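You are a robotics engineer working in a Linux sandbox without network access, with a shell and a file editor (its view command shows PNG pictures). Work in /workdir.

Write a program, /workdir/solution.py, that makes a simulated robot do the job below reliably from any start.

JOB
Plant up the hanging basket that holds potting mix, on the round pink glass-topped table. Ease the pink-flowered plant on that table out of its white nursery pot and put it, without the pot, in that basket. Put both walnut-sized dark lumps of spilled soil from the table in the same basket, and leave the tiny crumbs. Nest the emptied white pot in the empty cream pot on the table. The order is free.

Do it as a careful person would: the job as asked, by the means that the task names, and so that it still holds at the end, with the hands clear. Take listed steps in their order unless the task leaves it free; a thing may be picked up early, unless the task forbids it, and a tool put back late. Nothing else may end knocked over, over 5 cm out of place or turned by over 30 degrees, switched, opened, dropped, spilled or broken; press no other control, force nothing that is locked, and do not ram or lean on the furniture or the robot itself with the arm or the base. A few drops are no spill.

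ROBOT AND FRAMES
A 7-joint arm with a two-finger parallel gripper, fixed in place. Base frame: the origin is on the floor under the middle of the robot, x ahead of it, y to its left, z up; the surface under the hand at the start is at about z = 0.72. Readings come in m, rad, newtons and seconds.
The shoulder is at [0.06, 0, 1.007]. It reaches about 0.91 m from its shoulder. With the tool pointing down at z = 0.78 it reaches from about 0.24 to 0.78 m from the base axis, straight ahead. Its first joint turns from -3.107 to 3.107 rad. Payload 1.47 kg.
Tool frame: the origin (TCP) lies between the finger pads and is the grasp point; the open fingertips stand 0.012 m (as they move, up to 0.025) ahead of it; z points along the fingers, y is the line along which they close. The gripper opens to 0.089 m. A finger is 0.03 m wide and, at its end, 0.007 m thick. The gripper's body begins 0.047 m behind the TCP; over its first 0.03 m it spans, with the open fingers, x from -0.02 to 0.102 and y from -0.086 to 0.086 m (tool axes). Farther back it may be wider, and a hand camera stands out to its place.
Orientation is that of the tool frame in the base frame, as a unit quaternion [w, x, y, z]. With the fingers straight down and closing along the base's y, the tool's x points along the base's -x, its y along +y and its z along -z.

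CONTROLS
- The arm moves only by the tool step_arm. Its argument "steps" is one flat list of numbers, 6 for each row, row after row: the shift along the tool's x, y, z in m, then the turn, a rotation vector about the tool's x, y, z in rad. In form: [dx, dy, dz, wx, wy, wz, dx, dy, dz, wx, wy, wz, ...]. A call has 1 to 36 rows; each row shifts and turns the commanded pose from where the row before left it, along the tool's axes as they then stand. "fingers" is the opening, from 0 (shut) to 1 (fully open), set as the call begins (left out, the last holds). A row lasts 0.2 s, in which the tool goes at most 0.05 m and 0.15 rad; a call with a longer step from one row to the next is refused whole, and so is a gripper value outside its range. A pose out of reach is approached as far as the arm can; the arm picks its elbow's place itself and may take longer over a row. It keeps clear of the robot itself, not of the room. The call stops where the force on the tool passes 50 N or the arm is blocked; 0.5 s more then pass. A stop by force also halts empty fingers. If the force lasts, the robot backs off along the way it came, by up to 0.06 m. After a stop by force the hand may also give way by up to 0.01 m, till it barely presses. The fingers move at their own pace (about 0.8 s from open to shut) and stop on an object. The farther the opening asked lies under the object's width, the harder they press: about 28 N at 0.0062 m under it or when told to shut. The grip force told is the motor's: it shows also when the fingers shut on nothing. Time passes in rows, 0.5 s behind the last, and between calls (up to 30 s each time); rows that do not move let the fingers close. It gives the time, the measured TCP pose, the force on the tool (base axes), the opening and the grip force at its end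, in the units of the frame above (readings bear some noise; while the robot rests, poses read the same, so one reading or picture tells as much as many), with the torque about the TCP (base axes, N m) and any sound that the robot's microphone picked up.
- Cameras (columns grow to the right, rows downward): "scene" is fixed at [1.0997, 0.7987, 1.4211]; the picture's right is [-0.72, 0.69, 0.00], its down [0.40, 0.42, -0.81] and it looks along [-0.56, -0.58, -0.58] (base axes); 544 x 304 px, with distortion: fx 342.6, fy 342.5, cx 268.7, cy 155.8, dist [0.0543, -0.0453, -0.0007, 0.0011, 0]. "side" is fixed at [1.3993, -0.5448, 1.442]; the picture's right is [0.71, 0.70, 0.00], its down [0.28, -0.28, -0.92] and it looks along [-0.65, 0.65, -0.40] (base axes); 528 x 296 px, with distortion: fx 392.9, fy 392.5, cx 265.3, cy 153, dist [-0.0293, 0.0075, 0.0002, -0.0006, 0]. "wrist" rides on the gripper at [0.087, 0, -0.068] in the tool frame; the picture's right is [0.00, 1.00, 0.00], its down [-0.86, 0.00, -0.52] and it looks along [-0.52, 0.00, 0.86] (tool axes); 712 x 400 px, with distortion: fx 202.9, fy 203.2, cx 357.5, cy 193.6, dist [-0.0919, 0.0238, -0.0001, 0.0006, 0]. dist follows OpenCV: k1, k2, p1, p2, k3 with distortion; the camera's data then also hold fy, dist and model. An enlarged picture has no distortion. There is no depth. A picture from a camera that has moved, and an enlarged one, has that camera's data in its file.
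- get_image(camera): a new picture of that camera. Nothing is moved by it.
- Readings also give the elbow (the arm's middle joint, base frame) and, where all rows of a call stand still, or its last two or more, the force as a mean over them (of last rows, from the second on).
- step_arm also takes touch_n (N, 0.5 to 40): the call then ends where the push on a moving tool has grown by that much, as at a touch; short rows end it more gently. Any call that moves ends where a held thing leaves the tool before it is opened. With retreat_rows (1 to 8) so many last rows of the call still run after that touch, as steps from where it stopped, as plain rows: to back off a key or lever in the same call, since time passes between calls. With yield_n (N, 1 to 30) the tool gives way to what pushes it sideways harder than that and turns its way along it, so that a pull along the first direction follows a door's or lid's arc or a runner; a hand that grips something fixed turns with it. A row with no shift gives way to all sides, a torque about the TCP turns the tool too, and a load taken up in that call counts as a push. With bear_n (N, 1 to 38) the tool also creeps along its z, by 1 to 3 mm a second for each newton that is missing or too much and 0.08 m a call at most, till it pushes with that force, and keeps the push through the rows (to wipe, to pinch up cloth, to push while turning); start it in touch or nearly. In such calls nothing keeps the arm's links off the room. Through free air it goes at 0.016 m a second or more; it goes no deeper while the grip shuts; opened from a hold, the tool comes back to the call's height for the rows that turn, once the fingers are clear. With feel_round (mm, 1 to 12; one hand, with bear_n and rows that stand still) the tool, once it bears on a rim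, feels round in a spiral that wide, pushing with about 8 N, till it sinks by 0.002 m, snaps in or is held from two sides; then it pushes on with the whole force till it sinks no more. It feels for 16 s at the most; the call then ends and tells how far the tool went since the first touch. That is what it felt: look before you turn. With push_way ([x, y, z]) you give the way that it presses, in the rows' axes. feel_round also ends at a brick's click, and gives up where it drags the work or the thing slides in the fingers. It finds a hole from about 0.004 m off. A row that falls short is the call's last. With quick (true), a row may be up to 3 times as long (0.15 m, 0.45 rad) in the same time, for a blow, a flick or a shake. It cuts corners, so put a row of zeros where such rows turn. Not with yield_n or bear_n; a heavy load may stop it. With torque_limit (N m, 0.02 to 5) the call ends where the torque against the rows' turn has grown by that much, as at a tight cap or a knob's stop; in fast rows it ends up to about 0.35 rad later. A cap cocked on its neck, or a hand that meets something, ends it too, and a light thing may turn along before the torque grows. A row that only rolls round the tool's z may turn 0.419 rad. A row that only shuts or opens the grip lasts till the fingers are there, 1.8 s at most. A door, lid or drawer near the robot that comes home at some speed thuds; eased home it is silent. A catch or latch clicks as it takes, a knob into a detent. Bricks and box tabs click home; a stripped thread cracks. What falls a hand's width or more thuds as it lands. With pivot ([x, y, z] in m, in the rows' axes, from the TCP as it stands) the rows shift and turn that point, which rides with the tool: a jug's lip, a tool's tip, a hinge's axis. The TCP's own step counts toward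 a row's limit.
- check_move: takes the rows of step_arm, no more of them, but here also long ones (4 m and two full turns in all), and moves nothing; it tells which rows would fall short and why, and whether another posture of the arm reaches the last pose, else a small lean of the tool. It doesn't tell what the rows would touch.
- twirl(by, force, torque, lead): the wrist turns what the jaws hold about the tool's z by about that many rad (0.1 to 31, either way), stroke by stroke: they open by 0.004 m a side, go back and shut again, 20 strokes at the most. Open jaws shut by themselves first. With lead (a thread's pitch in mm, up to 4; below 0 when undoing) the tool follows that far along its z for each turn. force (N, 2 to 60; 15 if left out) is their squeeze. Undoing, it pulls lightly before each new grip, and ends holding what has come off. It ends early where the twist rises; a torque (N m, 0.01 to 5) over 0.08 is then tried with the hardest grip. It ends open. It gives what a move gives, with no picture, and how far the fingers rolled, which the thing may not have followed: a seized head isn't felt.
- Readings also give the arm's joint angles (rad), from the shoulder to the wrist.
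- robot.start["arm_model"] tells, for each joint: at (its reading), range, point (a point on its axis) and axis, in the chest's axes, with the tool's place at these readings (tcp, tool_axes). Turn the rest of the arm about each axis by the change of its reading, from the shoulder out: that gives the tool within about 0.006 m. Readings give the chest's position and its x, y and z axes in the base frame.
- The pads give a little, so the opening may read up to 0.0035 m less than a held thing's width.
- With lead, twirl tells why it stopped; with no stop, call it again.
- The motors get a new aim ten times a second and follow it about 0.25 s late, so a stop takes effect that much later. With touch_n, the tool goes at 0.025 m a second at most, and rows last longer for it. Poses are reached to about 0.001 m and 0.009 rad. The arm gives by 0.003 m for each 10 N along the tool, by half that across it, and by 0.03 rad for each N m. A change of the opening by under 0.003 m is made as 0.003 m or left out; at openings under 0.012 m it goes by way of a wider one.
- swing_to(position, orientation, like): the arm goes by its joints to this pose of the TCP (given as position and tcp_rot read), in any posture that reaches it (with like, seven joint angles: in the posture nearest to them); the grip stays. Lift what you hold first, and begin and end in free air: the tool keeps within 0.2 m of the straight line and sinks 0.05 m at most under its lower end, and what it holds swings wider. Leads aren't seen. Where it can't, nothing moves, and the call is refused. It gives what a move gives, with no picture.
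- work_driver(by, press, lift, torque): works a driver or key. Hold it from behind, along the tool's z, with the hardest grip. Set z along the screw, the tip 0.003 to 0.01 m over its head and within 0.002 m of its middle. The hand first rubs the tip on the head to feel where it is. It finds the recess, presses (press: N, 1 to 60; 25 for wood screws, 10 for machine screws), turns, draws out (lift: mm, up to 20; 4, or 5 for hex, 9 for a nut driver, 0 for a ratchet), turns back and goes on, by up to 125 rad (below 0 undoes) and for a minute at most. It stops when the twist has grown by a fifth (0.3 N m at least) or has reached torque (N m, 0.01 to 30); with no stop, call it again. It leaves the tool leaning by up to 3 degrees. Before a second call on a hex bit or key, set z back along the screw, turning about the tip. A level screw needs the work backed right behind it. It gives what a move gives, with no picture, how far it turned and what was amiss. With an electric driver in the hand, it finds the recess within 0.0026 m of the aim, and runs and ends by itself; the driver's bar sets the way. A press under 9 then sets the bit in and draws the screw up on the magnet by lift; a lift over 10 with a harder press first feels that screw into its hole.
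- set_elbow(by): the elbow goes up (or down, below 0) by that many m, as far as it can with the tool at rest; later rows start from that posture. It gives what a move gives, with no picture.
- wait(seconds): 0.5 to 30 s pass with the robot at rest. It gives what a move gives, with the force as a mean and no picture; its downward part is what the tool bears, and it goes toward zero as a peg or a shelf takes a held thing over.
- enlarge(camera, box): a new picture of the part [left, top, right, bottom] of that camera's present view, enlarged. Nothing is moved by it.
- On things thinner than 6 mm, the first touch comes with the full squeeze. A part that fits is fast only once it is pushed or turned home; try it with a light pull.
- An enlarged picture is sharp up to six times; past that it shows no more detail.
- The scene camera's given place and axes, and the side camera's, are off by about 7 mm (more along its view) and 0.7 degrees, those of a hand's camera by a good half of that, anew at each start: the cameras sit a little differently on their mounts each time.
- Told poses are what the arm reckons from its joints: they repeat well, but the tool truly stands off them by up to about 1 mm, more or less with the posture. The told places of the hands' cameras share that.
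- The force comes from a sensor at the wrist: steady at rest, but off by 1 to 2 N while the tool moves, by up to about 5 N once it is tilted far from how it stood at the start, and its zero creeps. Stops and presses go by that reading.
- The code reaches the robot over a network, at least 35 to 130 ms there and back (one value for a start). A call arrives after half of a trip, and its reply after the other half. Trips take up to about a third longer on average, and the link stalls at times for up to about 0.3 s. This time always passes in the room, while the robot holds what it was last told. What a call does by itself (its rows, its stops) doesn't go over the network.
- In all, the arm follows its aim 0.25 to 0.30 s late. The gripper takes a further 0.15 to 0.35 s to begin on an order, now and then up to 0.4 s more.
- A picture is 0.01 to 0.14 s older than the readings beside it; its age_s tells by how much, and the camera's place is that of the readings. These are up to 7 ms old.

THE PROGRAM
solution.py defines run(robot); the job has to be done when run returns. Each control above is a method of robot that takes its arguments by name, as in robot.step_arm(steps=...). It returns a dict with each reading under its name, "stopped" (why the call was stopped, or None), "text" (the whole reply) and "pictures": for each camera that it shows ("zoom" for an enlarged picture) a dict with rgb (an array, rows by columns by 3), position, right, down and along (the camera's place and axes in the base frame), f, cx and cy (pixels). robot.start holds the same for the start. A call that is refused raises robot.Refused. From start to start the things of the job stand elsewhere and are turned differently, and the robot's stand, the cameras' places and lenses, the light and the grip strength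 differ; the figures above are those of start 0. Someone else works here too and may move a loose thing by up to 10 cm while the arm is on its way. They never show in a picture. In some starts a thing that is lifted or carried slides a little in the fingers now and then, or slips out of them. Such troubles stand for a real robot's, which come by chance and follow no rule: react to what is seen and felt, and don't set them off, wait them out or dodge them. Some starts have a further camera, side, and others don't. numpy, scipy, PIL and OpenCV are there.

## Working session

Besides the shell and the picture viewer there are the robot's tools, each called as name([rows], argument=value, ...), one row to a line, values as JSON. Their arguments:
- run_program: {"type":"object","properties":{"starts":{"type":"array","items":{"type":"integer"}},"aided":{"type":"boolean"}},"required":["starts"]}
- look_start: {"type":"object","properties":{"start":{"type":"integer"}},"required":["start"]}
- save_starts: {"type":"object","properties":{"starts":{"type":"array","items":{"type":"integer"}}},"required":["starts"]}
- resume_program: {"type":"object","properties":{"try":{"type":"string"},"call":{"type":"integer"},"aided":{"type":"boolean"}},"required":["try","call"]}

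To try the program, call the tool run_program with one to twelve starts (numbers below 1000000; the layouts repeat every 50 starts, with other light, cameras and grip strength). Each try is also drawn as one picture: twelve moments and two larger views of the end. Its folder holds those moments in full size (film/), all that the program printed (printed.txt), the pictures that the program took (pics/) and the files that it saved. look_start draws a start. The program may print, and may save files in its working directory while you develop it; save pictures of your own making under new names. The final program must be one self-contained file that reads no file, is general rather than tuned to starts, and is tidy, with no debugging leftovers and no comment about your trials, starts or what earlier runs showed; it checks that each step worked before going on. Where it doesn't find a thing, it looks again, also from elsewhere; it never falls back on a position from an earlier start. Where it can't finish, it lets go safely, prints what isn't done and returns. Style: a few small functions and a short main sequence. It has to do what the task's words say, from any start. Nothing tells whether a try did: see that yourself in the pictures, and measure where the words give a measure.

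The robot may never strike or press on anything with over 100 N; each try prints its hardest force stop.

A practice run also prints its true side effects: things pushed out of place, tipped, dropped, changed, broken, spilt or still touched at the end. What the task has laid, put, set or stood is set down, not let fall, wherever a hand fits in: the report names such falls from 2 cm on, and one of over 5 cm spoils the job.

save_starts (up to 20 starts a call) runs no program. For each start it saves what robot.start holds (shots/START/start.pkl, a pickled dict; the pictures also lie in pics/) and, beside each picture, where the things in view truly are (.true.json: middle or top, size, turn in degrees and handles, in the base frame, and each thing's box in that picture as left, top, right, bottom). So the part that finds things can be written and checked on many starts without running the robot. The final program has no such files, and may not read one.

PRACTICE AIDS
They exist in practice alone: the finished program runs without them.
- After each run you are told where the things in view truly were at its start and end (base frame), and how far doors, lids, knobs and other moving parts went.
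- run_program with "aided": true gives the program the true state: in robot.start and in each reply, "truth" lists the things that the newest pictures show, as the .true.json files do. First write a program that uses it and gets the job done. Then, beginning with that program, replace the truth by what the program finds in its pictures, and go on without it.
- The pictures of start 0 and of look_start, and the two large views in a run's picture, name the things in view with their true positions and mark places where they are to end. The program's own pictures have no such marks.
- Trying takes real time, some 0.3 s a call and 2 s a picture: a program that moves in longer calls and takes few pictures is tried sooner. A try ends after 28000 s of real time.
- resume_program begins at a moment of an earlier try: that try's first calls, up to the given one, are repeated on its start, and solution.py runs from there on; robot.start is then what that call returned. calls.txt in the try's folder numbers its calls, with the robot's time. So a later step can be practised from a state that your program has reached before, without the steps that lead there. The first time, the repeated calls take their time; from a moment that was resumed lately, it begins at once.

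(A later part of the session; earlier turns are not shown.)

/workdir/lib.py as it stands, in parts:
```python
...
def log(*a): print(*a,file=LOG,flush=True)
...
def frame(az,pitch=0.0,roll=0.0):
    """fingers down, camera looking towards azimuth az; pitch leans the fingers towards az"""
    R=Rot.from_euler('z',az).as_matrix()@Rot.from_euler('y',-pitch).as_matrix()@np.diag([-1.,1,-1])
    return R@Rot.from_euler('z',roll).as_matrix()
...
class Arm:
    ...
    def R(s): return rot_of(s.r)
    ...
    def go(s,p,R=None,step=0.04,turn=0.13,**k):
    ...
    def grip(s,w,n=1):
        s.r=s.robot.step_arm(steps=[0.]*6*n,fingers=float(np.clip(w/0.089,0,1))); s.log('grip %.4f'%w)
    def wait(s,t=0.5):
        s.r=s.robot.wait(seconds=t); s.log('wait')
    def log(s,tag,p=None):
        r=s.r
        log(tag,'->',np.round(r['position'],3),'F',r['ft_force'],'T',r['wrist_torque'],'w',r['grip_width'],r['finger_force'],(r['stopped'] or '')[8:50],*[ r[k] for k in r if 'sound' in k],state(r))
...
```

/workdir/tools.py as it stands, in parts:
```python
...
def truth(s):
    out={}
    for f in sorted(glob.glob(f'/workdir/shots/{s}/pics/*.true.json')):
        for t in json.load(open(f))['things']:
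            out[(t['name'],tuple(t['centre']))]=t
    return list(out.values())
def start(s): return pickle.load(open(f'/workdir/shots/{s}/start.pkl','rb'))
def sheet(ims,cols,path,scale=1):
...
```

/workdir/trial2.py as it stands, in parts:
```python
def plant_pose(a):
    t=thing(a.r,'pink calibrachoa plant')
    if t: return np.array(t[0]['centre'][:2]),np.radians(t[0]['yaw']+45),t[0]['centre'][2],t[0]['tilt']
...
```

```bash
cd /workdir; echo ------; cat lib.py; echo ------; cat trial2.py; echo -----; cat e10.py; echo ----; cat runs/021_start32/log.txt | cut -c1-220 | head -60; ls runs/021_start0/pics
```

```text
------
import numpy as np, cv2, json
from scipy.spatial.transform import Rotation as Rot
LOG=open('log.txt','w')
def log(*a): print(*a,file=LOG,flush=True)
def rot_of(r):
    w,x,y,z=r['tcp_rot']; return Rot.from_quat([x,y,z,w]).as_matrix()
def rv2m(v): return Rot.from_rotvec(v).as_matrix()
def frame(az,pitch=0.0,roll=0.0):
    """fingers down, camera looking towards azimuth az; pitch leans the fingers towards az"""
    R=Rot.from_euler('z',az).as_matrix()@Rot.from_euler('y',-pitch).as_matrix()@np.diag([-1.,1,-1])
    return R@Rot.from_euler('z',roll).as_matrix()
class Kin:
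    def __init__(s,st):
        m=st['arm_model']; c=np.array(st['chest position'])
        s.at=np.array(m['at']); s.lim=np.array(m['range']); s.pt=np.array(m['point'])+c
        s.ax=np.array(m['axis']); s.ax/=np.linalg.norm(s.ax,axis=1)[:,None]
        s.p0=np.array(st['position']); s.R0=rot_of(st)
    def fk(s,q):
        R=np.eye(3); t=np.zeros(3); P=[];A=[]
        for Ri,pt,ax in zip(rv2m(s.ax*(q-s.at)[:,None]),s.pt,s.ax):
            P.append(R@pt+t); A.append(R@ax)
            t=t+R@(pt-Ri@pt); R=R@Ri
        return R@s.p0+t,R@s.R0,np.array(P),np.array(A)
    def ik(s,q,p,R,n=4):
        q=np.array(q,float)
        for _ in range(n):
            pc,Rc,P,A=s.fk(q)
            e=np.r_[p-pc,0.3*Rot.from_matrix(R@Rc.T).as_rotvec()]
            J=np.vstack([np.cross(A,pc-P).T,0.3*A.T]); J[:,2]*=0.3
            d=J.T@np.linalg.solve(J@J.T+1e-4*np.eye(6),e); d[2]*=0.3
            q+=d*min(1,0.4/max(np.abs(d).max(),1e-9))
        return q,np.linalg.norm(e)
class Arm:
    def __init__(s,robot):
        s.robot=robot; s.r=robot.start; s.kin=Kin(robot.start)
    @property
    def p(s): return np.array(s.r['position'])
    @property
    def R(s): return rot_of(s.r)
    @property
    def q(s): return np.array(s.r['joint angles'])
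    @property
    def F(s): return np.array(s.r['ft_force'])
    def path(s,p,R,step,turn):
        p0,R0=s.p,s.R; p=np.array(p,float)
        c=np.cross(R0[:,2],R[:,2]); sw=c/max(np.linalg.norm(c),1e-9)*np.arctan2(np.linalg.norm(c),R0[:,2]@R[:,2])
        tw=Rot.from_matrix((rv2m(sw)@R0).T@R).as_rotvec()[2]
        pose=lambda u,tw:(p0+u*(p-p0),rv2m(sw*u)@R0@rv2m([0,0,tw*u]))
        if np.linalg.norm(sw)+abs(tw)>0.1 or np.linalg.norm(p-p0)>0.1:
            q=s.q
            for u in np.linspace(0,1,9)[1:]: q,_=s.kin.ik(q,*pose(u,tw),2)
            if abs(q[6])>np.pi+0.1: tw-=np.sign(q[6])*2*np.pi
        n=max(1,int(np.ceil(max(np.linalg.norm(p-p0)/step,np.hypot(np.linalg.norm(sw),tw)/turn))))
        return [pose(i/n,tw) for i in range(n+1)]
    def go(s,p,R=None,step=0.04,turn=0.13,**k):
        R=s.R if R is None else R
        P=s.path(p,R,step,turn)
        rows=[np.r_[a[1].T@(b[0]-a[0]),Rot.from_matrix(a[1].T@b[1]).as_rotvec()] for a,b in zip(P,P[1:])]
        for i in range(0,len(rows),36):
            s.r=s.robot.step_arm(steps=[float(v) for r in rows[i:i+36] for v in r],**k)
            if s.r['stopped']: break
        s.log('go',p)
        e=np.linalg.norm(s.p-p); er=np.linalg.norm(Rot.from_matrix(s.R.T@R).as_rotvec())
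        if not s.r['stopped'] and (e>0.006 or er>0.04): log('   SHORT',round(e,3),round(er,3),s.r['joint angles'],s.r['text'][:200].replace('\n',' '))
        return s.r
    def grip(s,w,n=1):
        s.r=s.robot.step_arm(steps=[0.]*6*n,fingers=float(np.clip(w/0.089,0,1))); s.log('grip %.4f'%w)
    def wait(s,t=0.5):
        s.r=s.robot.wait(seconds=t); s.log('wait')
    def log(s,tag,p=None):
        r=s.r
        log(tag,'->',np.round(r['position'],3),'F',r['ft_force'],'T',r['wrist_torque'],'w',r['grip_width'],r['finger_force'],(r['stopped'] or '')[8:50],*[ r[k] for k in r if 'sound' in k],state(r))
def thing(r,name):
    return [t for t in r.get('truth',[]) if t['name']==name]
def state(r):
    pl=thing(r,'pink calibrachoa plant'); po=thing(r,'pink calibrachoa nursery pot'); sh=thing(r,'pink calibrachoa shoots')
    if not pl: return ''
    pl=pl[0]; o={}
    for t in sh:
        d=np.array(t['pivot'])-pl['centre']; ax=t['axis']
        o[int(round((np.degrees(np.arctan2(-ax[0],ax[1]))-pl['yaw']-45)/90))%4]=t['now']
    return '| pl %s y%d t%d'%(pl['centre'],pl['yaw'],pl['tilt'])+(' pot %s t%d'%(po[0]['centre'],po[0]['tilt']) if po else '')+' sh '+' '.join(str(o.get(i,'-')) for i in range(4))
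def which(robot):
    import pickle
    return STARTS[round(robot.start['position'][0],3),round(robot.start['position'][1],3)]
STARTS= {(0.338, 0.413): 0, (0.377, 0.272): 1, (0.359, -0.105): 2, (0.373, 0.01): 3, (0.213, 0.411): 4, (0.387, 0.055): 5, (0.391, -0.043): 6, (0.364, 0.018): 7, (0.366, 0.139): 8, (0.294, 0.126): 9, (0.291, 0.36): 10, (0.336, 0.415): 11, (0.44, 0.185): 12, (0.335, 0.143): 13, (0.417, 0.25): 14, (0.354, -0.101): 15, (0.39, -0.028): 16, (0.38, -0.043): 17, (0.361, 0.152): 18, (0.383, -0.08): 19, (0.397, 0.253): 20, (0.303, 0.103): 21, (0.381, 0.075): 22, (0.313, 0.215): 23, (0.185, 0.307): 24, (0.374, 0.273): 25, (0.394, 0.033): 26, (0.346, 0.406): 27, (0.251, 0.441): 28, (0.388, 0.005): 29, (0.368, 0.31): 30, (0.188, 0.413): 31, (0.352, 0.267): 32, (0.377, 0.105): 33, (0.377, 0.378): 34, (0.383, -0.083): 35, (0.216, 0.423): 36, (0.12, 0.447): 37, (0.384, 0.079): 38, (0.372, 0.121): 39, (0.22, 0.411): 40, (0.474, 0.246): 41, (0.249, 0.333): 42, (0.438, 0.176): 43, (0.344, 0.246): 44, (0.356, 0.398): 45, (0.409, 0.051): 46, (0.383, -0.021): 47, (0.36, 0.155): 48, (0.372, 0.275): 49}
------
def plant_pose(a):
    t=thing(a.r,'pink calibrachoa plant')
    if t: return np.array(t[0]['centre'][:2]),np.radians(t[0]['yaw']+45),t[0]['centre'][2],t[0]['tilt']
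def follow(a,pts,R,step,**k):
    P=[a.p]
    for p in pts:
        p0=P[-1]; n=max(1,int(np.ceil(np.linalg.norm(p-p0)/step)))
        P+=[p0+(p-p0)*(i+1)/n for i in range(n)]
    rows=[np.r_[a.R.T@(q-p),0,0,0] for p,q in zip(P,P[1:])]
    for i in range(0,len(rows),36):
        a.r=a.robot.step_arm(steps=[float(v) for r in rows[i:i+36] for v in r],**k); a.log('follow')
        if a.r['stopped']: break
def shs(a): return ' '.join(str(int(round(float(x)))) if x!='-' else x for x in state(a.r).split('sh ')[1].split())
def trial(a,x,y,ang,pitch,xin=0.0,zend=0.90,flip=False,fmax=5,lift=0.025):
    P,yaw,z0,t0=plant_pose(a)
    if t0>8 or abs(z0-0.776)>0.006: print('toppled'); return False
    Rz=Rot.from_euler('z',yaw).as_matrix(); ez=np.array([0,0,1.])
    u=Rz@np.array([np.cos(np.radians(ang)),np.sin(np.radians(ang)),0])
    pr=np.radians(pitch)
    zt=-np.cos(pr)*ez+np.sin(pr)*u; yt=np.cos(pr)*u+np.sin(pr)*ez
    s=-1 if flip else 1
    R=np.column_stack([np.cross(s*yt,zt),s*yt,zt])
    tip=np.r_[P,0]+Rz@[x,y,0]
    tcp=lambda z: tip+[0,0,z]+0.0445*yt-0.012*zt-u*xin*np.clip((0.945-z)/0.015,0,1)
    log('TRIAL',x,y,ang,pitch,xin)
    a.go(tcp(1.03),R,fingers=1.0); a.go(tcp(0.978),R)
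    F0=a.F
    follow(a,[tcp(0.945)],R,0.002,touch_n=12)
    if a.r['stopped']: print('stuck',end=' ')
    else: follow(a,[tcp(0.93),tcp(zend)],R,0.002,touch_n=fmax)
    z=(a.p-0.0445*yt+0.012*zt)[2]; F=a.F-F0; s1=shs(a)
    w=0.089
    for i in range(4):
        w-=0.007 if i==0 else 0.004
        a.grip(w,1); a.wait()
        if a.r['finger_force']>18: break
    ws=a.r['grip_width']; p=a.p; s2=shs(a)+' %dN y%d'%(a.r['finger_force'],np.degrees(plant_pose(a)[1]-yaw))
    a.go(a.p+[0,0,lift],R,step=0.005); a.wait(1)
    w=a.r['grip_width']; Q,y2,z2,t2=plant_pose(a); res='%.3f/%dN rise %d t%d sh %s'%(w,a.r['finger_force'],(z2-0.776)*1000,t2,shs(a))
    if z2>0.785:
        for d in (0.0035,0.007,0.002):
            a.grip(w-d,1); f=a.r['finger_force']; a.wait(1); z2=plant_pose(a)[2]; res+=' %dN:%d'%(f,(z2-0.776)*1000)
            if z2<0.785: break
    if z2>0.785: a.go(p,R,step=0.005,touch_n=3)
    a.grip(0.089,1); a.go(a.p-zt*0.04+[0,0,0.04],R,step=0.01)
    Q,y2,_,_=plant_pose(a)
    print('%d %d a%d p%d in%d| z %.3f F %.1f sh %s| w %.3f sh %s| %s| mv %d %d'%(x*1e3,y*1e3,ang,pitch,xin*1e3,z,F[2],s1,ws,s2,res,np.linalg.norm(Q-P)*1e3,np.degrees(y2-yaw)))
    return True
-----
def run(robot):
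    a=Arm(robot); k=which(robot); a.log=lambda *x:None
    B=np.array(thing(a.r,'planted hanging basket')[0]['centre'][:2])
    if k==32:
        P=plant_pose(a)[0]
        a.go([0.45,0.0,1.12],frame(1.2))
        for az in (30,40,55,70):
          for pit in (90,70,50):
            u=np.array([np.cos(np.radians(az)),np.sin(np.radians(az))]); out=[]
            for s in (-0.14,-0.06,0.0,0.08):
                p=np.r_[P+s*u,0.86]; R=frame(np.radians(az),np.radians(pit))
                t=robot.check_move(steps=[*map(float,a.R.T@(p-a.p)),*map(float,Rot.from_matrix(a.R.T@R).as_rotvec())])['text']
                log(az,pit,s,t)
        return
    R=frame(np.radians(50),np.radians(15))
    a.go([0.55,0.3,1.12],R); a.grip(0.0)
    robot.get_image(camera='wrist')
    a.go(np.r_[B,1.05]-[0.03,0.03,0],R); robot.get_image(camera='wrist'); robot.enlarge(camera='wrist',box=[200,80,520,260])
    u=np.array([np.cos(0.53),np.sin(0.53)]); v=np.array([-u[1],u[0]])
    for t in (0,-0.05,0.05):
        row=[]
        for s in (-0.12,-0.09,-0.06,-0.03,0,0.03):
            q=B+s*u+t*v; at=lambda z: np.r_[q,z]-0.025*R[:,2]
            a.go(at(0.9),R); a.go(at(0.86),R); a.go(at(0.74),R,step=0.004,touch_n=3); z=(a.p+0.025*R[:,2])[2]
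            row.append('%.3f'%z); a.go(at(0.9),R)
        print(t,row)
    a.go(np.r_[B,1.05]-[0.03,0.03,0],R); robot.enlarge(camera='wrist',box=[200,80,520,260])
----
30 90 -0.14 would fall short: row 1 (row 1: joint 2, 4 at its end (1 is at the shoulder); short by 0.123 m and 0.646 rad; no clear posture reaches the last pose from here; it does with the tool turned by [0.0, 0.0, 0.524
30 90 -0.06 would fall short: row 1 (row 1: joint 4 at its end (1 is at the shoulder); short by 0.08 m and 0.436 rad; no clear posture reaches the last pose from here; it does with the tool turned by [-0.262, 0.454, 0.0]
30 90 0.0 every row is in reach
30 90 0.08 every row is in reach
30 70 -0.14 would fall short: row 1 (row 1: joint 2, 4 at its end (1 is at the shoulder); short by 0.103 m and 0.454 rad; no clear posture reaches the last pose from here; it does with the tool turned by [0.07, 0.052, 0.
30 70 -0.06 would fall short: row 1 (row 1: the arm would meet the robot's body; short by 0.044 m and 0.209 rad; no clear posture reaches the last pose from here; it does with the tool turned by [-0.122, 0.227, 0.0] rad 
30 70 0.0 every row is in reach
30 70 0.08 every row is in reach
30 50 -0.14 would fall short: row 1 (row 1: joint 4, 7 at its end (1 is at the shoulder); short by 0.08 m and 0.297 rad; no clear posture reaches the last pose from here; it does with the tool turned by [-0.122, 0.227, 0
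30 50 -0.06 every row is in reach
30 50 0.0 every row is in reach
30 50 0.08 every row is in reach
40 90 -0.14 would fall short: row 1 (row 1: the arm would meet the robot's body; short by 0.102 m and 0.541 rad; no clear posture reaches the last pose from here; it does with the tool turned by [0.0, 0.0, 0.262] rad abo
40 90 -0.06 would fall short: row 1 (row 1: the arm would meet the robot's body; short by 0.036 m and 0.192 rad; no clear posture reaches the last pose from here; it does with the tool turned by [0.0, 0.0, 0.262] rad abo
40 90 0.0 every row is in reach
40 90 0.08 every row is in reach
40 70 -0.14 would fall short: row 1 (row 1: joint 4 at its end (1 is at the shoulder); short by 0.079 m and 0.349 rad; another posture of the arm reaches the last pose)
40 70 -0.06 would fall short: row 1 (row 1: the arm would meet the robot's body; short by 0.015 m and 0.07 rad; another posture of the arm reaches the last pose)
40 70 0.0 every row is in reach
40 70 0.08 every row is in reach
40 50 -0.14 would fall short: row 1 (row 1: joint 4 at its end (1 is at the shoulder); short by 0.052 m and 0.175 rad; no clear posture reaches the last pose from here; it does with the tool turned by [-0.175, 0.209, 0.0
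40 50 -0.06 every row is in reach
40 50 0.0 every row is in reach
40 50 0.08 every row is in reach
55 90 -0.14 every row is in reach
55 90 -0.06 every row is in reach
55 90 0.0 every row is in reach
55 90 0.08 every row is in reach
55 70 -0.14 every row is in reach
55 70 -0.06 every row is in reach
55 70 0.0 every row is in reach
55 70 0.08 every row is in reach
55 50 -0.14 every row is in reach
55 50 -0.06 every row is in reach
55 50 0.0 every row is in reach
55 50 0.08 every row is in reach
70 90 -0.14 every row is in reach
70 90 -0.06 every row is in reach
70 90 0.0 every row is in reach
70 90 0.08 every row is in reach
70 70 -0.14 every row is in reach
70 70 -0.06 every row is in reach
70 70 0.0 every row is in reach
70 70 0.08 every row is in reach
70 50 -0.14 every row is in reach
70 50 -0.06 every row is in reach
70 50 0.0 every row is in reach
70 50 0.08 every row is in reach
000_scene.json
000_scene.png
000_side.json
000_side.png
000_wrist.json
000_wrist.png
005_wrist.json
005_wrist.png
008_wrist.json
008_wrist.png
009_zoom.json
009_zoom.png
101_zoom.json
101_zoom.png
```

View /workdir/start0/pics/000_scene.png

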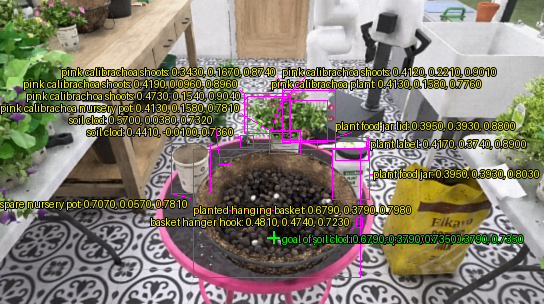

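```bash
cd /workdir; python3 -c "
from tools import *
import cv2
a=cv2.imread('runs/021_start0/pics/009_zoom.png');b=cv2.imread('runs/021_start0/pics/101_zoom.png')
print(a.shape)
import numpy as np
cv2.imwrite('v/bask.png',np.vstack([a,b]))
import json
for t in truth(0): print(t)
"; cat tools.py
```

```text
(398, 712, 3)
{'name': 'pink calibrachoa plant', 'centre': [0.413, 0.158, 0.776], 'size': [0.091, 0.091, 0.105], 'yaw': -45.0, 'tilt': 0, 'foot_top_z': [0.724, 0.829]}
{'name': 'planted hanging basket', 'centre': [0.679, 0.379, 0.798], 'size': [0.382, 0.372, 0.155], 'yaw': -35.0, 'tilt': 0, 'foot_top_z': [0.72, 0.875], 'box': [270, 202, 423, 314]}
{'name': 'soil clod', 'centre': [0.441, -0.01, 0.736], 'size': [0.049, 0.04, 0.032], 'yaw': 29.0, 'tilt': 0, 'foot_top_z': [0.72, 0.752]}
{'name': 'soil clod', 'centre': [0.57, 0.038, 0.732], 'size': [0.041, 0.039, 0.025], 'yaw': -29.0, 'tilt': 0, 'foot_top_z': [0.72, 0.745]}
{'name': 'pink calibrachoa nursery pot', 'centre': [0.413, 0.158, 0.781], 'size': [0.107, 0.107, 0.122], 'yaw': -165.0, 'tilt': 0, 'foot_top_z': [0.72, 0.842], 'box': [238, 133, 269, 176]}
{'name': 'spare nursery pot', 'centre': [0.707, 0.057, 0.781], 'size': [0.107, 0.107, 0.122], 'yaw': -45.0, 'tilt': 0, 'foot_top_z': [0.72, 0.842], 'box': [207, 229, 252, 278]}
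{'name': 'plant label', 'centre': [0.417, 0.374, 0.89], 'size': [0.036, 0.001, 0.135], 'yaw': 51.0, 'tilt': 90, 'foot_top_z': [0.889, 0.89], 'box': [311, 154, 362, 211]}
{'name': 'plant food jar lid', 'centre': [0.395, 0.393, 0.88], 'size': [0.086, 0.086, 0.019], 'yaw': -39.0, 'tilt': 0, 'foot_top_z': [0.87, 0.889], 'box': [316, 143, 371, 196]}
{'name': 'pink calibrachoa shoots', 'centre': [0.412, 0.221, 0.901], 'moves': 'turns', 'axis': [-1.0, 0.0, 0.0], 'pivot': [0.413, 0.168, 0.829], 'now': 0.2, 'shut_open': [0.0, -50.0], 'box': [198, 140, 285, 228]}
{'name': 'plant food jar', 'centre': [0.395, 0.393, 0.803], 'size': [0.089, 0.089, 0.166], 'yaw': -39.0, 'tilt': 0, 'foot_top_z': [0.72, 0.886], 'box': [315, 118, 377, 173]}
{'name': 'pink calibrachoa shoots', 'centre': [0.343, 0.167, 0.874], 'moves': 'turns', 'axis': [0.0, -1.0, 0.0], 'pivot': [0.403, 0.158, 0.829], 'now': 0.2, 'shut_open': [0.0, -50.0], 'box': [128, 92, 259, 206]}
{'name': 'pink calibrachoa shoots', 'centre': [0.473, 0.154, 0.904], 'moves': 'turns', 'axis': [0.0, 1.0, 0.0], 'pivot': [0.423, 0.158, 0.829], 'now': 0.1, 'shut_open': [0.0, -50.0], 'box': [173, 186, 260, 262]}
{'name': 'pink calibrachoa shoots', 'centre': [0.419, 0.096, 0.896], 'moves': 'turns', 'axis': [1.0, 0.0, 0.0], 'pivot': [0.413, 0.148, 0.829], 'now': 0.1, 'shut_open': [0.0, -50.0], 'box': [129, 144, 220, 234]}
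{'name': 'basket hanger hook', 'centre': [0.481, 0.474, 0.723], 'size': [0.045, 0.076, 0.008], 'yaw': 15.0, 'tilt': 0, 'foot_top_z': [0.719, 0.727], 'box': [371, 166, 396, 181]}
import json,pickle,glob,numpy as np,cv2
from PIL import Image
def truth(s):
    out={}
    for f in sorted(glob.glob(f'/workdir/shots/{s}/pics/*.true.json')):
        for t in json.load(open(f))['things']:
            out[(t['name'],tuple(t['centre']))]=t
    return list(out.values())
def start(s): return pickle.load(open(f'/workdir/shots/{s}/start.pkl','rb'))
def sheet(ims,cols,path,scale=1):
    h=max(i.shape[0] for i in ims); w=max(i.shape[1] for i in ims)
    rows=(len(ims)+cols-1)//cols
    S=np.zeros((rows*h,cols*w,3),np.uint8)
    for k,i in enumerate(ims):
        S[k//cols*h:k//cols*h+i.shape[0],k%cols*w:k%cols*w+i.shape[1]]=i
    if scale!=1: S=cv2.resize(S,None,fx=scale,fy=scale,interpolation=cv2.INTER_CUBIC if scale>1 else cv2.INTER_AREA)
    Image.fromarray(S).save(path)
```

View /workdir/v/bask.png

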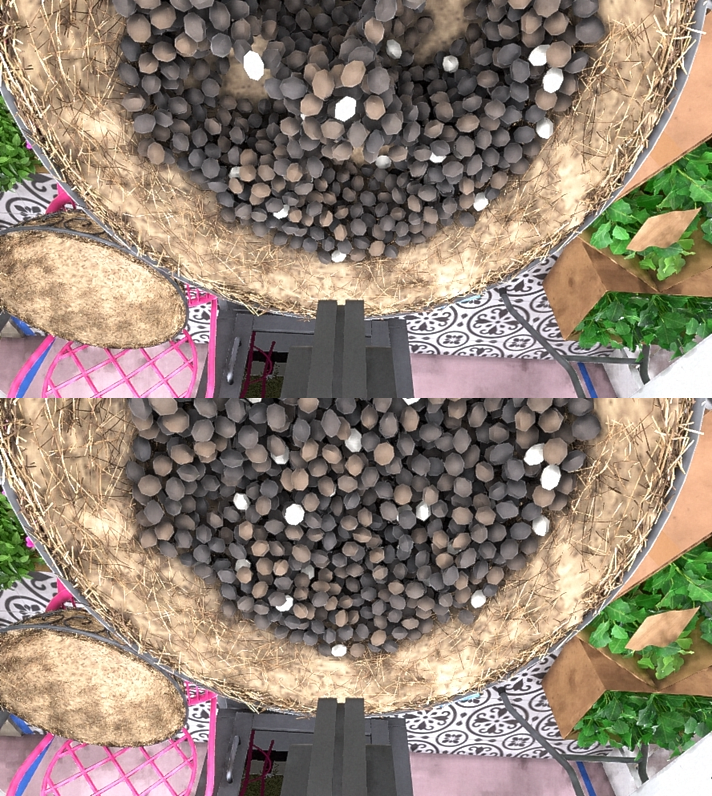

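```bash
cd /workdir
cat > ortho.py <<'E'
from tools import *
def proj(c,P):
    d=P-np.array(c['position']); x=d@np.array(c['right']); y=d@np.array(c['down']); z=d@np.array(c['along'])
    z=np.where(z>0.02,z,np.nan); x=x/z;y=y/z; r2=x*x+y*y
    k=c.get('dist',[0]*5); g=1+k[0]*r2+k[1]*r2*r2
    g=np.where(r2<5,g,np.nan)
    return np.stack([c['f']*x*g+c['cx'],c.get('fy',c['f'])*y*g+c['cy']],-1)
def ortho(c,z=0.72,x0=0.2,x1=1.05,y0=-0.2,y1=0.65,res=0.002):
    X,Y=np.meshgrid(np.arange(x1,x0,-res),np.arange(y1,y0,-res),indexing='ij')
    uv=np.nan_to_num(proj(c,np.stack([X,Y,X*0+z],-1)),nan=-9).astype(np.float32)
    im=cv2.remap(np.ascontiguousarray(c['rgb']),uv[...,0],uv[...,1],cv2.INTER_CUBIC)
    for v in np.arange(-1,1.2,0.1):
        i=int(round((x1-v)/res)); j=int(round((y1-v)/res))
        if 0<=i<im.shape[0]: im[i,::6]=255; cv2.putText(im,'%.1f'%v,(2,i),0,0.35,(255,255,0))
        if 0<=j<im.shape[1]: im[::6,j]=255; cv2.putText(im,'%.1f'%v,(j,10),0,0.35,(255,255,0))
    return im
if __name__=='__main__':
    ims=[]
    for s in (0,32):
        for k,c in start(s)['pictures'].items(): ims.append(ortho(c))
    sheet(ims,3,'v/ortho.png')
E
python3 ortho.py
```

```text
(no output)
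```

View /workdir/v/ortho.png

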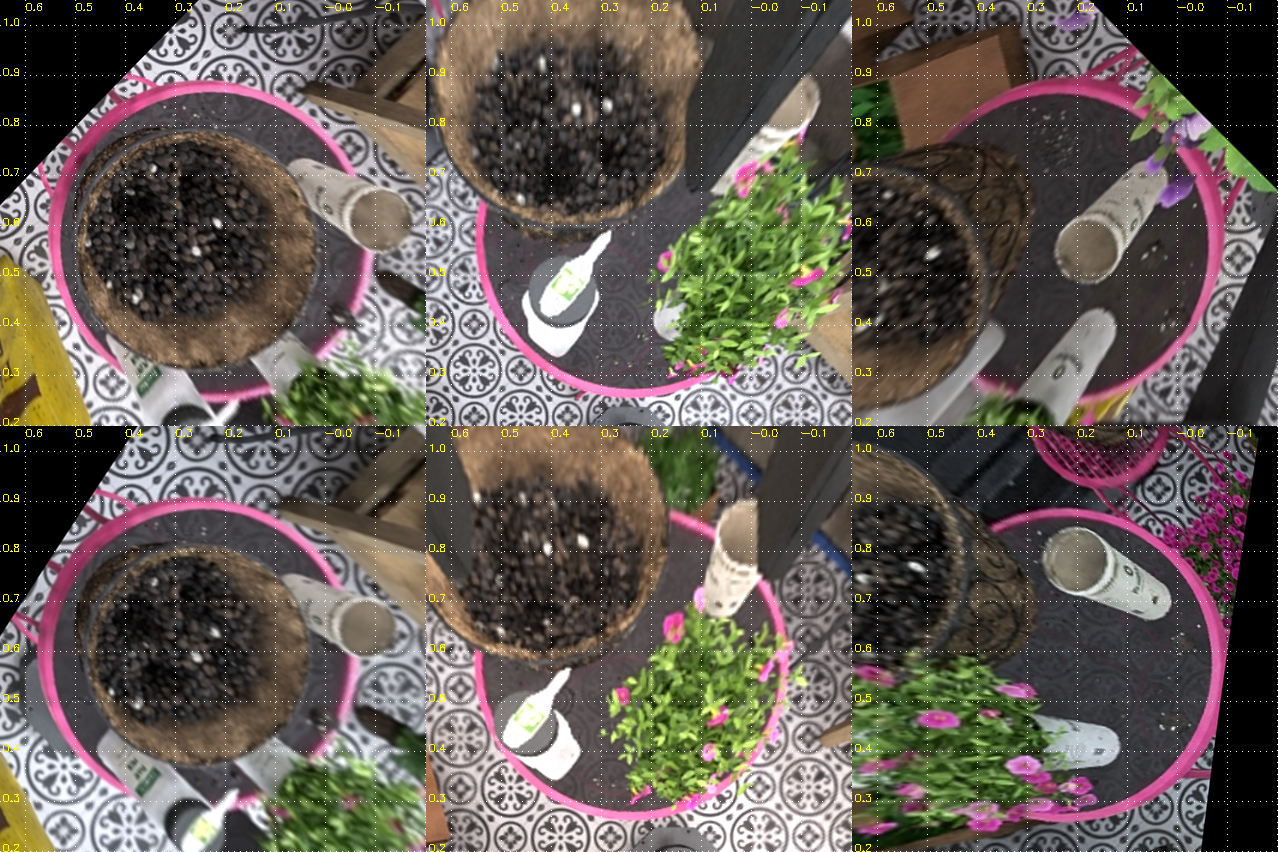

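```bash
cd /workdir; cat > e11.py <<'E'
def run(robot):
    a=Arm(robot)
    P=plant_pose(a)[0]; rad=np.radians
    a.go([0.42,-0.12,1.1],frame(rad(-90)))
    log(a.q)
    for az in (50,60,70,80,90,110):
        u=np.array([np.cos(rad(az)),np.sin(rad(az))])
        for s in (-0.1,0.0):
            p=np.r_[P+s*u,0.757]; R=frame(rad(az),rad(84),np.pi)
            t=robot.check_move(steps=[*map(float,a.R.T@(p-a.p)),*map(float,Rot.from_matrix(a.R.T@R).as_rotvec())])['text']
            log(az,s,t)
    az=rad(70); R=frame(az,rad(84),np.pi); zt=R[:,2]; p=np.r_[P,0.755]
    a.go(p-0.17*zt+[0,0,0.2],R); log(a.q)
    a.go(p-0.15*zt+[0,0,0.04],R); log(a.q)
    a.go(p-0.15*zt,R,touch_n=5); log(a.q)
    robot.get_image(camera='wrist'); robot.get_image(camera='side')
    a.go(p-0.06*zt,R,step=0.01);
    robot.get_image(camera='wrist')
    for s in (0.04,0.03,0.02,0.01,0.0): a.go(p-s*zt,R,step=0.005,touch_n=4)
    robot.get_image(camera='wrist'); robot.enlarge(camera='side',box=[140,110,300,200])
    a.grip(0.08,1); a.wait(); a.grip(0.075,1); a.wait()
    a.go(a.p+[0,0,0.03],R,step=0.01); a.wait()
    robot.get_image(camera='wrist'); robot.enlarge(camera='side',box=[140,110,300,200])
E
cat lib.py trial2.py e11.py > solution.py
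```

```text
(no output)
```

run_program(starts=[32], aided=true)

```text
start 32: the program ran to its end; ended at 27 s after 35 calls; force stops 0; side effects: none; picture: runs/022_start32/film.png
truly, at the start (base frame, m): pink calibrachoa plant middle [0.413, 0.158, 0.776], turned -45.0 degrees; planted hanging basket middle [0.679, 0.379, 0.798], turned -35.0 degrees; soil clod middle [0.461, -0.002, 0.736], turned 84.0 degrees; soil clod middle [0.616, -0.016, 0.732], turned -16.0 degrees; pink calibrachoa nursery pot middle [0.413, 0.158, 0.781], turned -165.0 degrees; spare nursery pot middle [0.707, 0.057, 0.781], turned -45.0 degrees; pink calibrachoa shoots middle [0.412, 0.221, 0.901], turned to 0.2 degrees (shut 0.0, open -50.0); plant label middle [0.417, 0.374, 0.89], turned 51.0 degrees; pink calibrachoa shoots middle [0.473, 0.154, 0.904], turned to 0.1 degrees (shut 0.0, open -50.0); pink calibrachoa shoots middle [0.343, 0.167, 0.874], turned to 0.2 degrees (shut 0.0, open -50.0); plant food jar lid middle [0.395, 0.393, 0.88], turned -39.0 degrees; pink calibrachoa shoots middle [0.419, 0.096, 0.896], turned to 0.1 degrees (shut 0.0, open -50.0); plant food jar middle [0.395, 0.393, 0.803], turned -39.0 degrees
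truly, at the end (base frame, m): pink calibrachoa plant middle [0.413, 0.158, 0.776], turned -45.0 degrees; planted hanging basket middle [0.679, 0.379, 0.798], turned -35.0 degrees; soil clod middle [0.461, -0.002, 0.736], turned 84.0 degrees; soil clod middle [0.616, -0.016, 0.732], turned -16.0 degrees; pink calibrachoa nursery pot middle [0.413, 0.158, 0.781], turned -165.0 degrees; spare nursery pot middle [0.707, 0.057, 0.781], turned -45.0 degrees; pink calibrachoa shoots middle [0.419, 0.096, 0.896], turned to 0.1 degrees (shut 0.0, open -50.0); pink calibrachoa shoots middle [0.343, 0.167, 0.874], turned to 0.2 degrees (shut 0.0, open -50.0); pink calibrachoa shoots middle [0.473, 0.154, 0.904], turned to 0.1 degrees (shut 0.0, open -50.0); pink calibrachoa shoots middle [0.412, 0.221, 0.901], turned to 0.2 degrees (shut 0.0, open -50.0); plant food jar middle [0.395, 0.393, 0.803], turned -39.0 degrees; plant label middle [0.417, 0.374, 0.89], turned 51.0 degrees; plant food jar lid middle [0.395, 0.393, 0.88], turned -39.0 degrees; basket hanger cord middle [0.498, 0.392, 0.723]; basket hanger hook middle [0.481, 0.474, 0.723], turned 15.0 degrees
truly, parts that move: pink calibrachoa shoots turns from 0 (shut) to -50 (open) degrees: 0.2 at the start, 0.2 to 0.2 on the way, 0.2 at the end; pink calibrachoa shoots turns from 0 (shut) to -50 (open) degrees: 0.1 at the start, 0.1 to 0.1 on the way, 0.1 at the end; pink calibrachoa shoots turns from 0 (shut) to -50 (open) degrees: 0.2 at the start, 0.2 to 0.2 on the way, 0.2 at the end; pink calibrachoa shoots turns from 0 (shut) to -50 (open) degrees: 0.1 at the start, 0.1 to 0.1 on the way, 0.1 at the end
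```

```bash
cd /workdir; cut -c1-330 runs/022_start32/log.txt; ls runs/022_start32/pics
```

```text
go -> [ 0.42  -0.121  1.1  ] F [0.0, 0.0, 0.3] T [-0.01, 0.0, -0.01] w 0.0887 0.1  | pl [0.413, 0.158, 0.776] y-45 t0 pot [0.413, 0.158, 0.781] t0 sh 0.1 0.2 0.2 0.1
[ 0.194 -0.367 -0.417  1.99  -0.141  1.489 -1.752]
50 -0.1 every row is in reach
50 0.0 every row is in reach
60 -0.1 every row is in reach
60 0.0 every row is in reach
70 -0.1 every row is in reach
70 0.0 every row is in reach
80 -0.1 every row is in reach
80 0.0 every row is in reach
90 -0.1 every row is in reach
90 0.0 every row is in reach
110 -0.1 every row is in reach
110 0.0 every row is in reach
go -> [ 0.354 -0.001  0.972] F [0.2, 0.7, 0.2] T [-0.05, 0.03, -0.01] w 0.0887 0.1  | pl [0.413, 0.158, 0.776] y-45 t0 pot [0.413, 0.158, 0.781] t0 sh 0.1 0.2 0.2 0.1
[ 0.503 -0.579 -1.346  2.709  0.806  1.33  -2.361]
go -> [0.361 0.018 0.81 ] F [0.3, 0.6, 0.2] T [-0.03, 0.02, 0.01] w 0.0887 0.2  | pl [0.413, 0.158, 0.776] y-45 t0 pot [0.413, 0.158, 0.781] t0 sh 0.1 0.2 0.2 0.1
[ 1.293 -0.841 -2.19   2.627  0.67   0.97  -2.679]
go -> [0.362 0.018 0.771] F [0.3, 0.6, 0.6] T [-0.09, 0.04, 0.02] w 0.0887 0.0  | pl [0.413, 0.158, 0.776] y-45 t0 pot [0.413, 0.158, 0.781] t0 sh 0.1 0.2 0.2 0.1
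[ 1.377 -0.972 -2.306  2.564  0.606  0.904 -2.705]
go -> [0.392 0.084 0.756] F [-12.0, -26.5, 9.5] T [-1.68, 0.74, -0.56] w 0.0887 0.1  | pl [0.413, 0.158, 0.776] y-45 t0 pot [0.413, 0.158, 0.781] t0 sh 0.1 0.2 0.2 0.1
   SHORT 0.019 0.085 [1.464, -1.138, -2.189, 2.649, 0.773, 0.527, -2.78] time_s: 14.3 position: [0.3917, 0.0841, 0.7562] tcp_rot: [-0.357, 0.638, 0.426, 0.533] ft_force: [-12.0, -26.5, 9.5] wrist_torque: [-1.68, 0.74, -0.56] grip_width: 0.0887 finger_force: 0.1 joint angle
go -> [0.392 0.085 0.756] F [-3.3, -1.5, 3.9] T [-0.47, 0.24, -0.27] w 0.0887 0.0 in row 2: the force on the tool changed by | pl [0.413, 0.158, 0.776] y-45 t0 pot [0.413, 0.158, 0.781] t0 sh 0.1 0.2 0.2 0.1
go -> [0.392 0.084 0.756] F [-0.4, -0.4, 0.7] T [-0.1, 0.06, -0.03] w 0.0887 0.0 in row 2: the force on the tool changed by | pl [0.413, 0.158, 0.776] y-45 t0 pot [0.413, 0.158, 0.781] t0 sh 0.1 0.2 0.2 0.1
go -> [0.392 0.084 0.756] F [-1.4, -0.9, 0.7] T [-0.07, 0.04, -0.12] w 0.0887 0.0 in row 2: the force on the tool changed by | pl [0.413, 0.158, 0.776] y-45 t0 pot [0.413, 0.158, 0.781] t0 sh 0.1 0.2 0.2 0.1
go -> [0.391 0.083 0.756] F [-1.3, -0.6, 0.5] T [-0.07, 0.09, -0.1] w 0.0887 0.0 in row 2: the force on the tool changed by | pl [0.413, 0.158, 0.776] y-45 t0 pot [0.413, 0.158, 0.781] t0 sh 0.1 0.2 0.2 0.1
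go -> [0.391 0.083 0.757] F [0.2, 0.0, 0.2] T [-0.06, 0.03, 0.02] w 0.0887 0.0 in row 2: the force on the tool changed by | pl [0.413, 0.158, 0.776] y-45 t0 pot [0.413, 0.158, 0.781] t0 sh 0.1 0.2 0.2 0.1
grip 0.0800 -> [0.391 0.083 0.756] F [0.0, 0.0, 0.4] T [-0.07, 0.04, 0.0] w 0.0801 0.0  | pl [0.413, 0.158, 0.776] y-45 t0 pot [0.413, 0.158, 0.781] t0 sh 0.1 0.2 0.2 0.1
wait -> [0.391 0.083 0.756] F [-0.1, -0.2, 0.4] T [-0.07, 0.05, -0.01] w 0.0801 0.0  | pl [0.413, 0.158, 0.776] y-45 t0 pot [0.413, 0.158, 0.781] t0 sh 0.1 0.2 0.2 0.1
grip 0.0750 -> [0.392 0.083 0.756] F [-0.9, -1.8, -0.4] T [-0.04, 0.05, -0.04] w 0.0748 0.1  | pl [0.413, 0.158, 0.776] y-45 t0 pot [0.413, 0.158, 0.781] t0 sh 0.1 0.2 0.2 0.1
wait -> [0.392 0.083 0.756] F [-0.9, -1.7, -0.5] T [-0.04, 0.05, -0.04] w 0.0748 0.2  | pl [0.413, 0.158, 0.776] y-45 t0 pot [0.413, 0.158, 0.781] t0 sh 0.1 0.2 0.2 0.1
go -> [0.391 0.083 0.786] F [0.2, 0.8, -0.1] T [0.01, 0.0, -0.01] w 0.0748 0.0  | pl [0.413, 0.158, 0.776] y-45 t0 pot [0.413, 0.158, 0.781] t0 sh 0.1 0.2 0.2 0.1
wait -> [0.392 0.083 0.786] F [0.1, 0.8, 0.0] T [0.0, 0.01, -0.04] w 0.0748 0.1  | pl [0.413, 0.158, 0.776] y-45 t0 pot [0.413, 0.158, 0.781] t0 sh 0.1 0.2 0.2 0.1
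000_scene.json
000_scene.png
000_side.json
000_side.png
000_wrist.json
000_wrist.png
018_wrist.json
018_wrist.png
019_side.json
019_side.png
022_wrist.json
022_wrist.png
029_wrist.json
029_wrist.png
030_zoom.json
030_zoom.png
038_wrist.json
038_wrist.png
039_zoom.json
039_zoom.png
```

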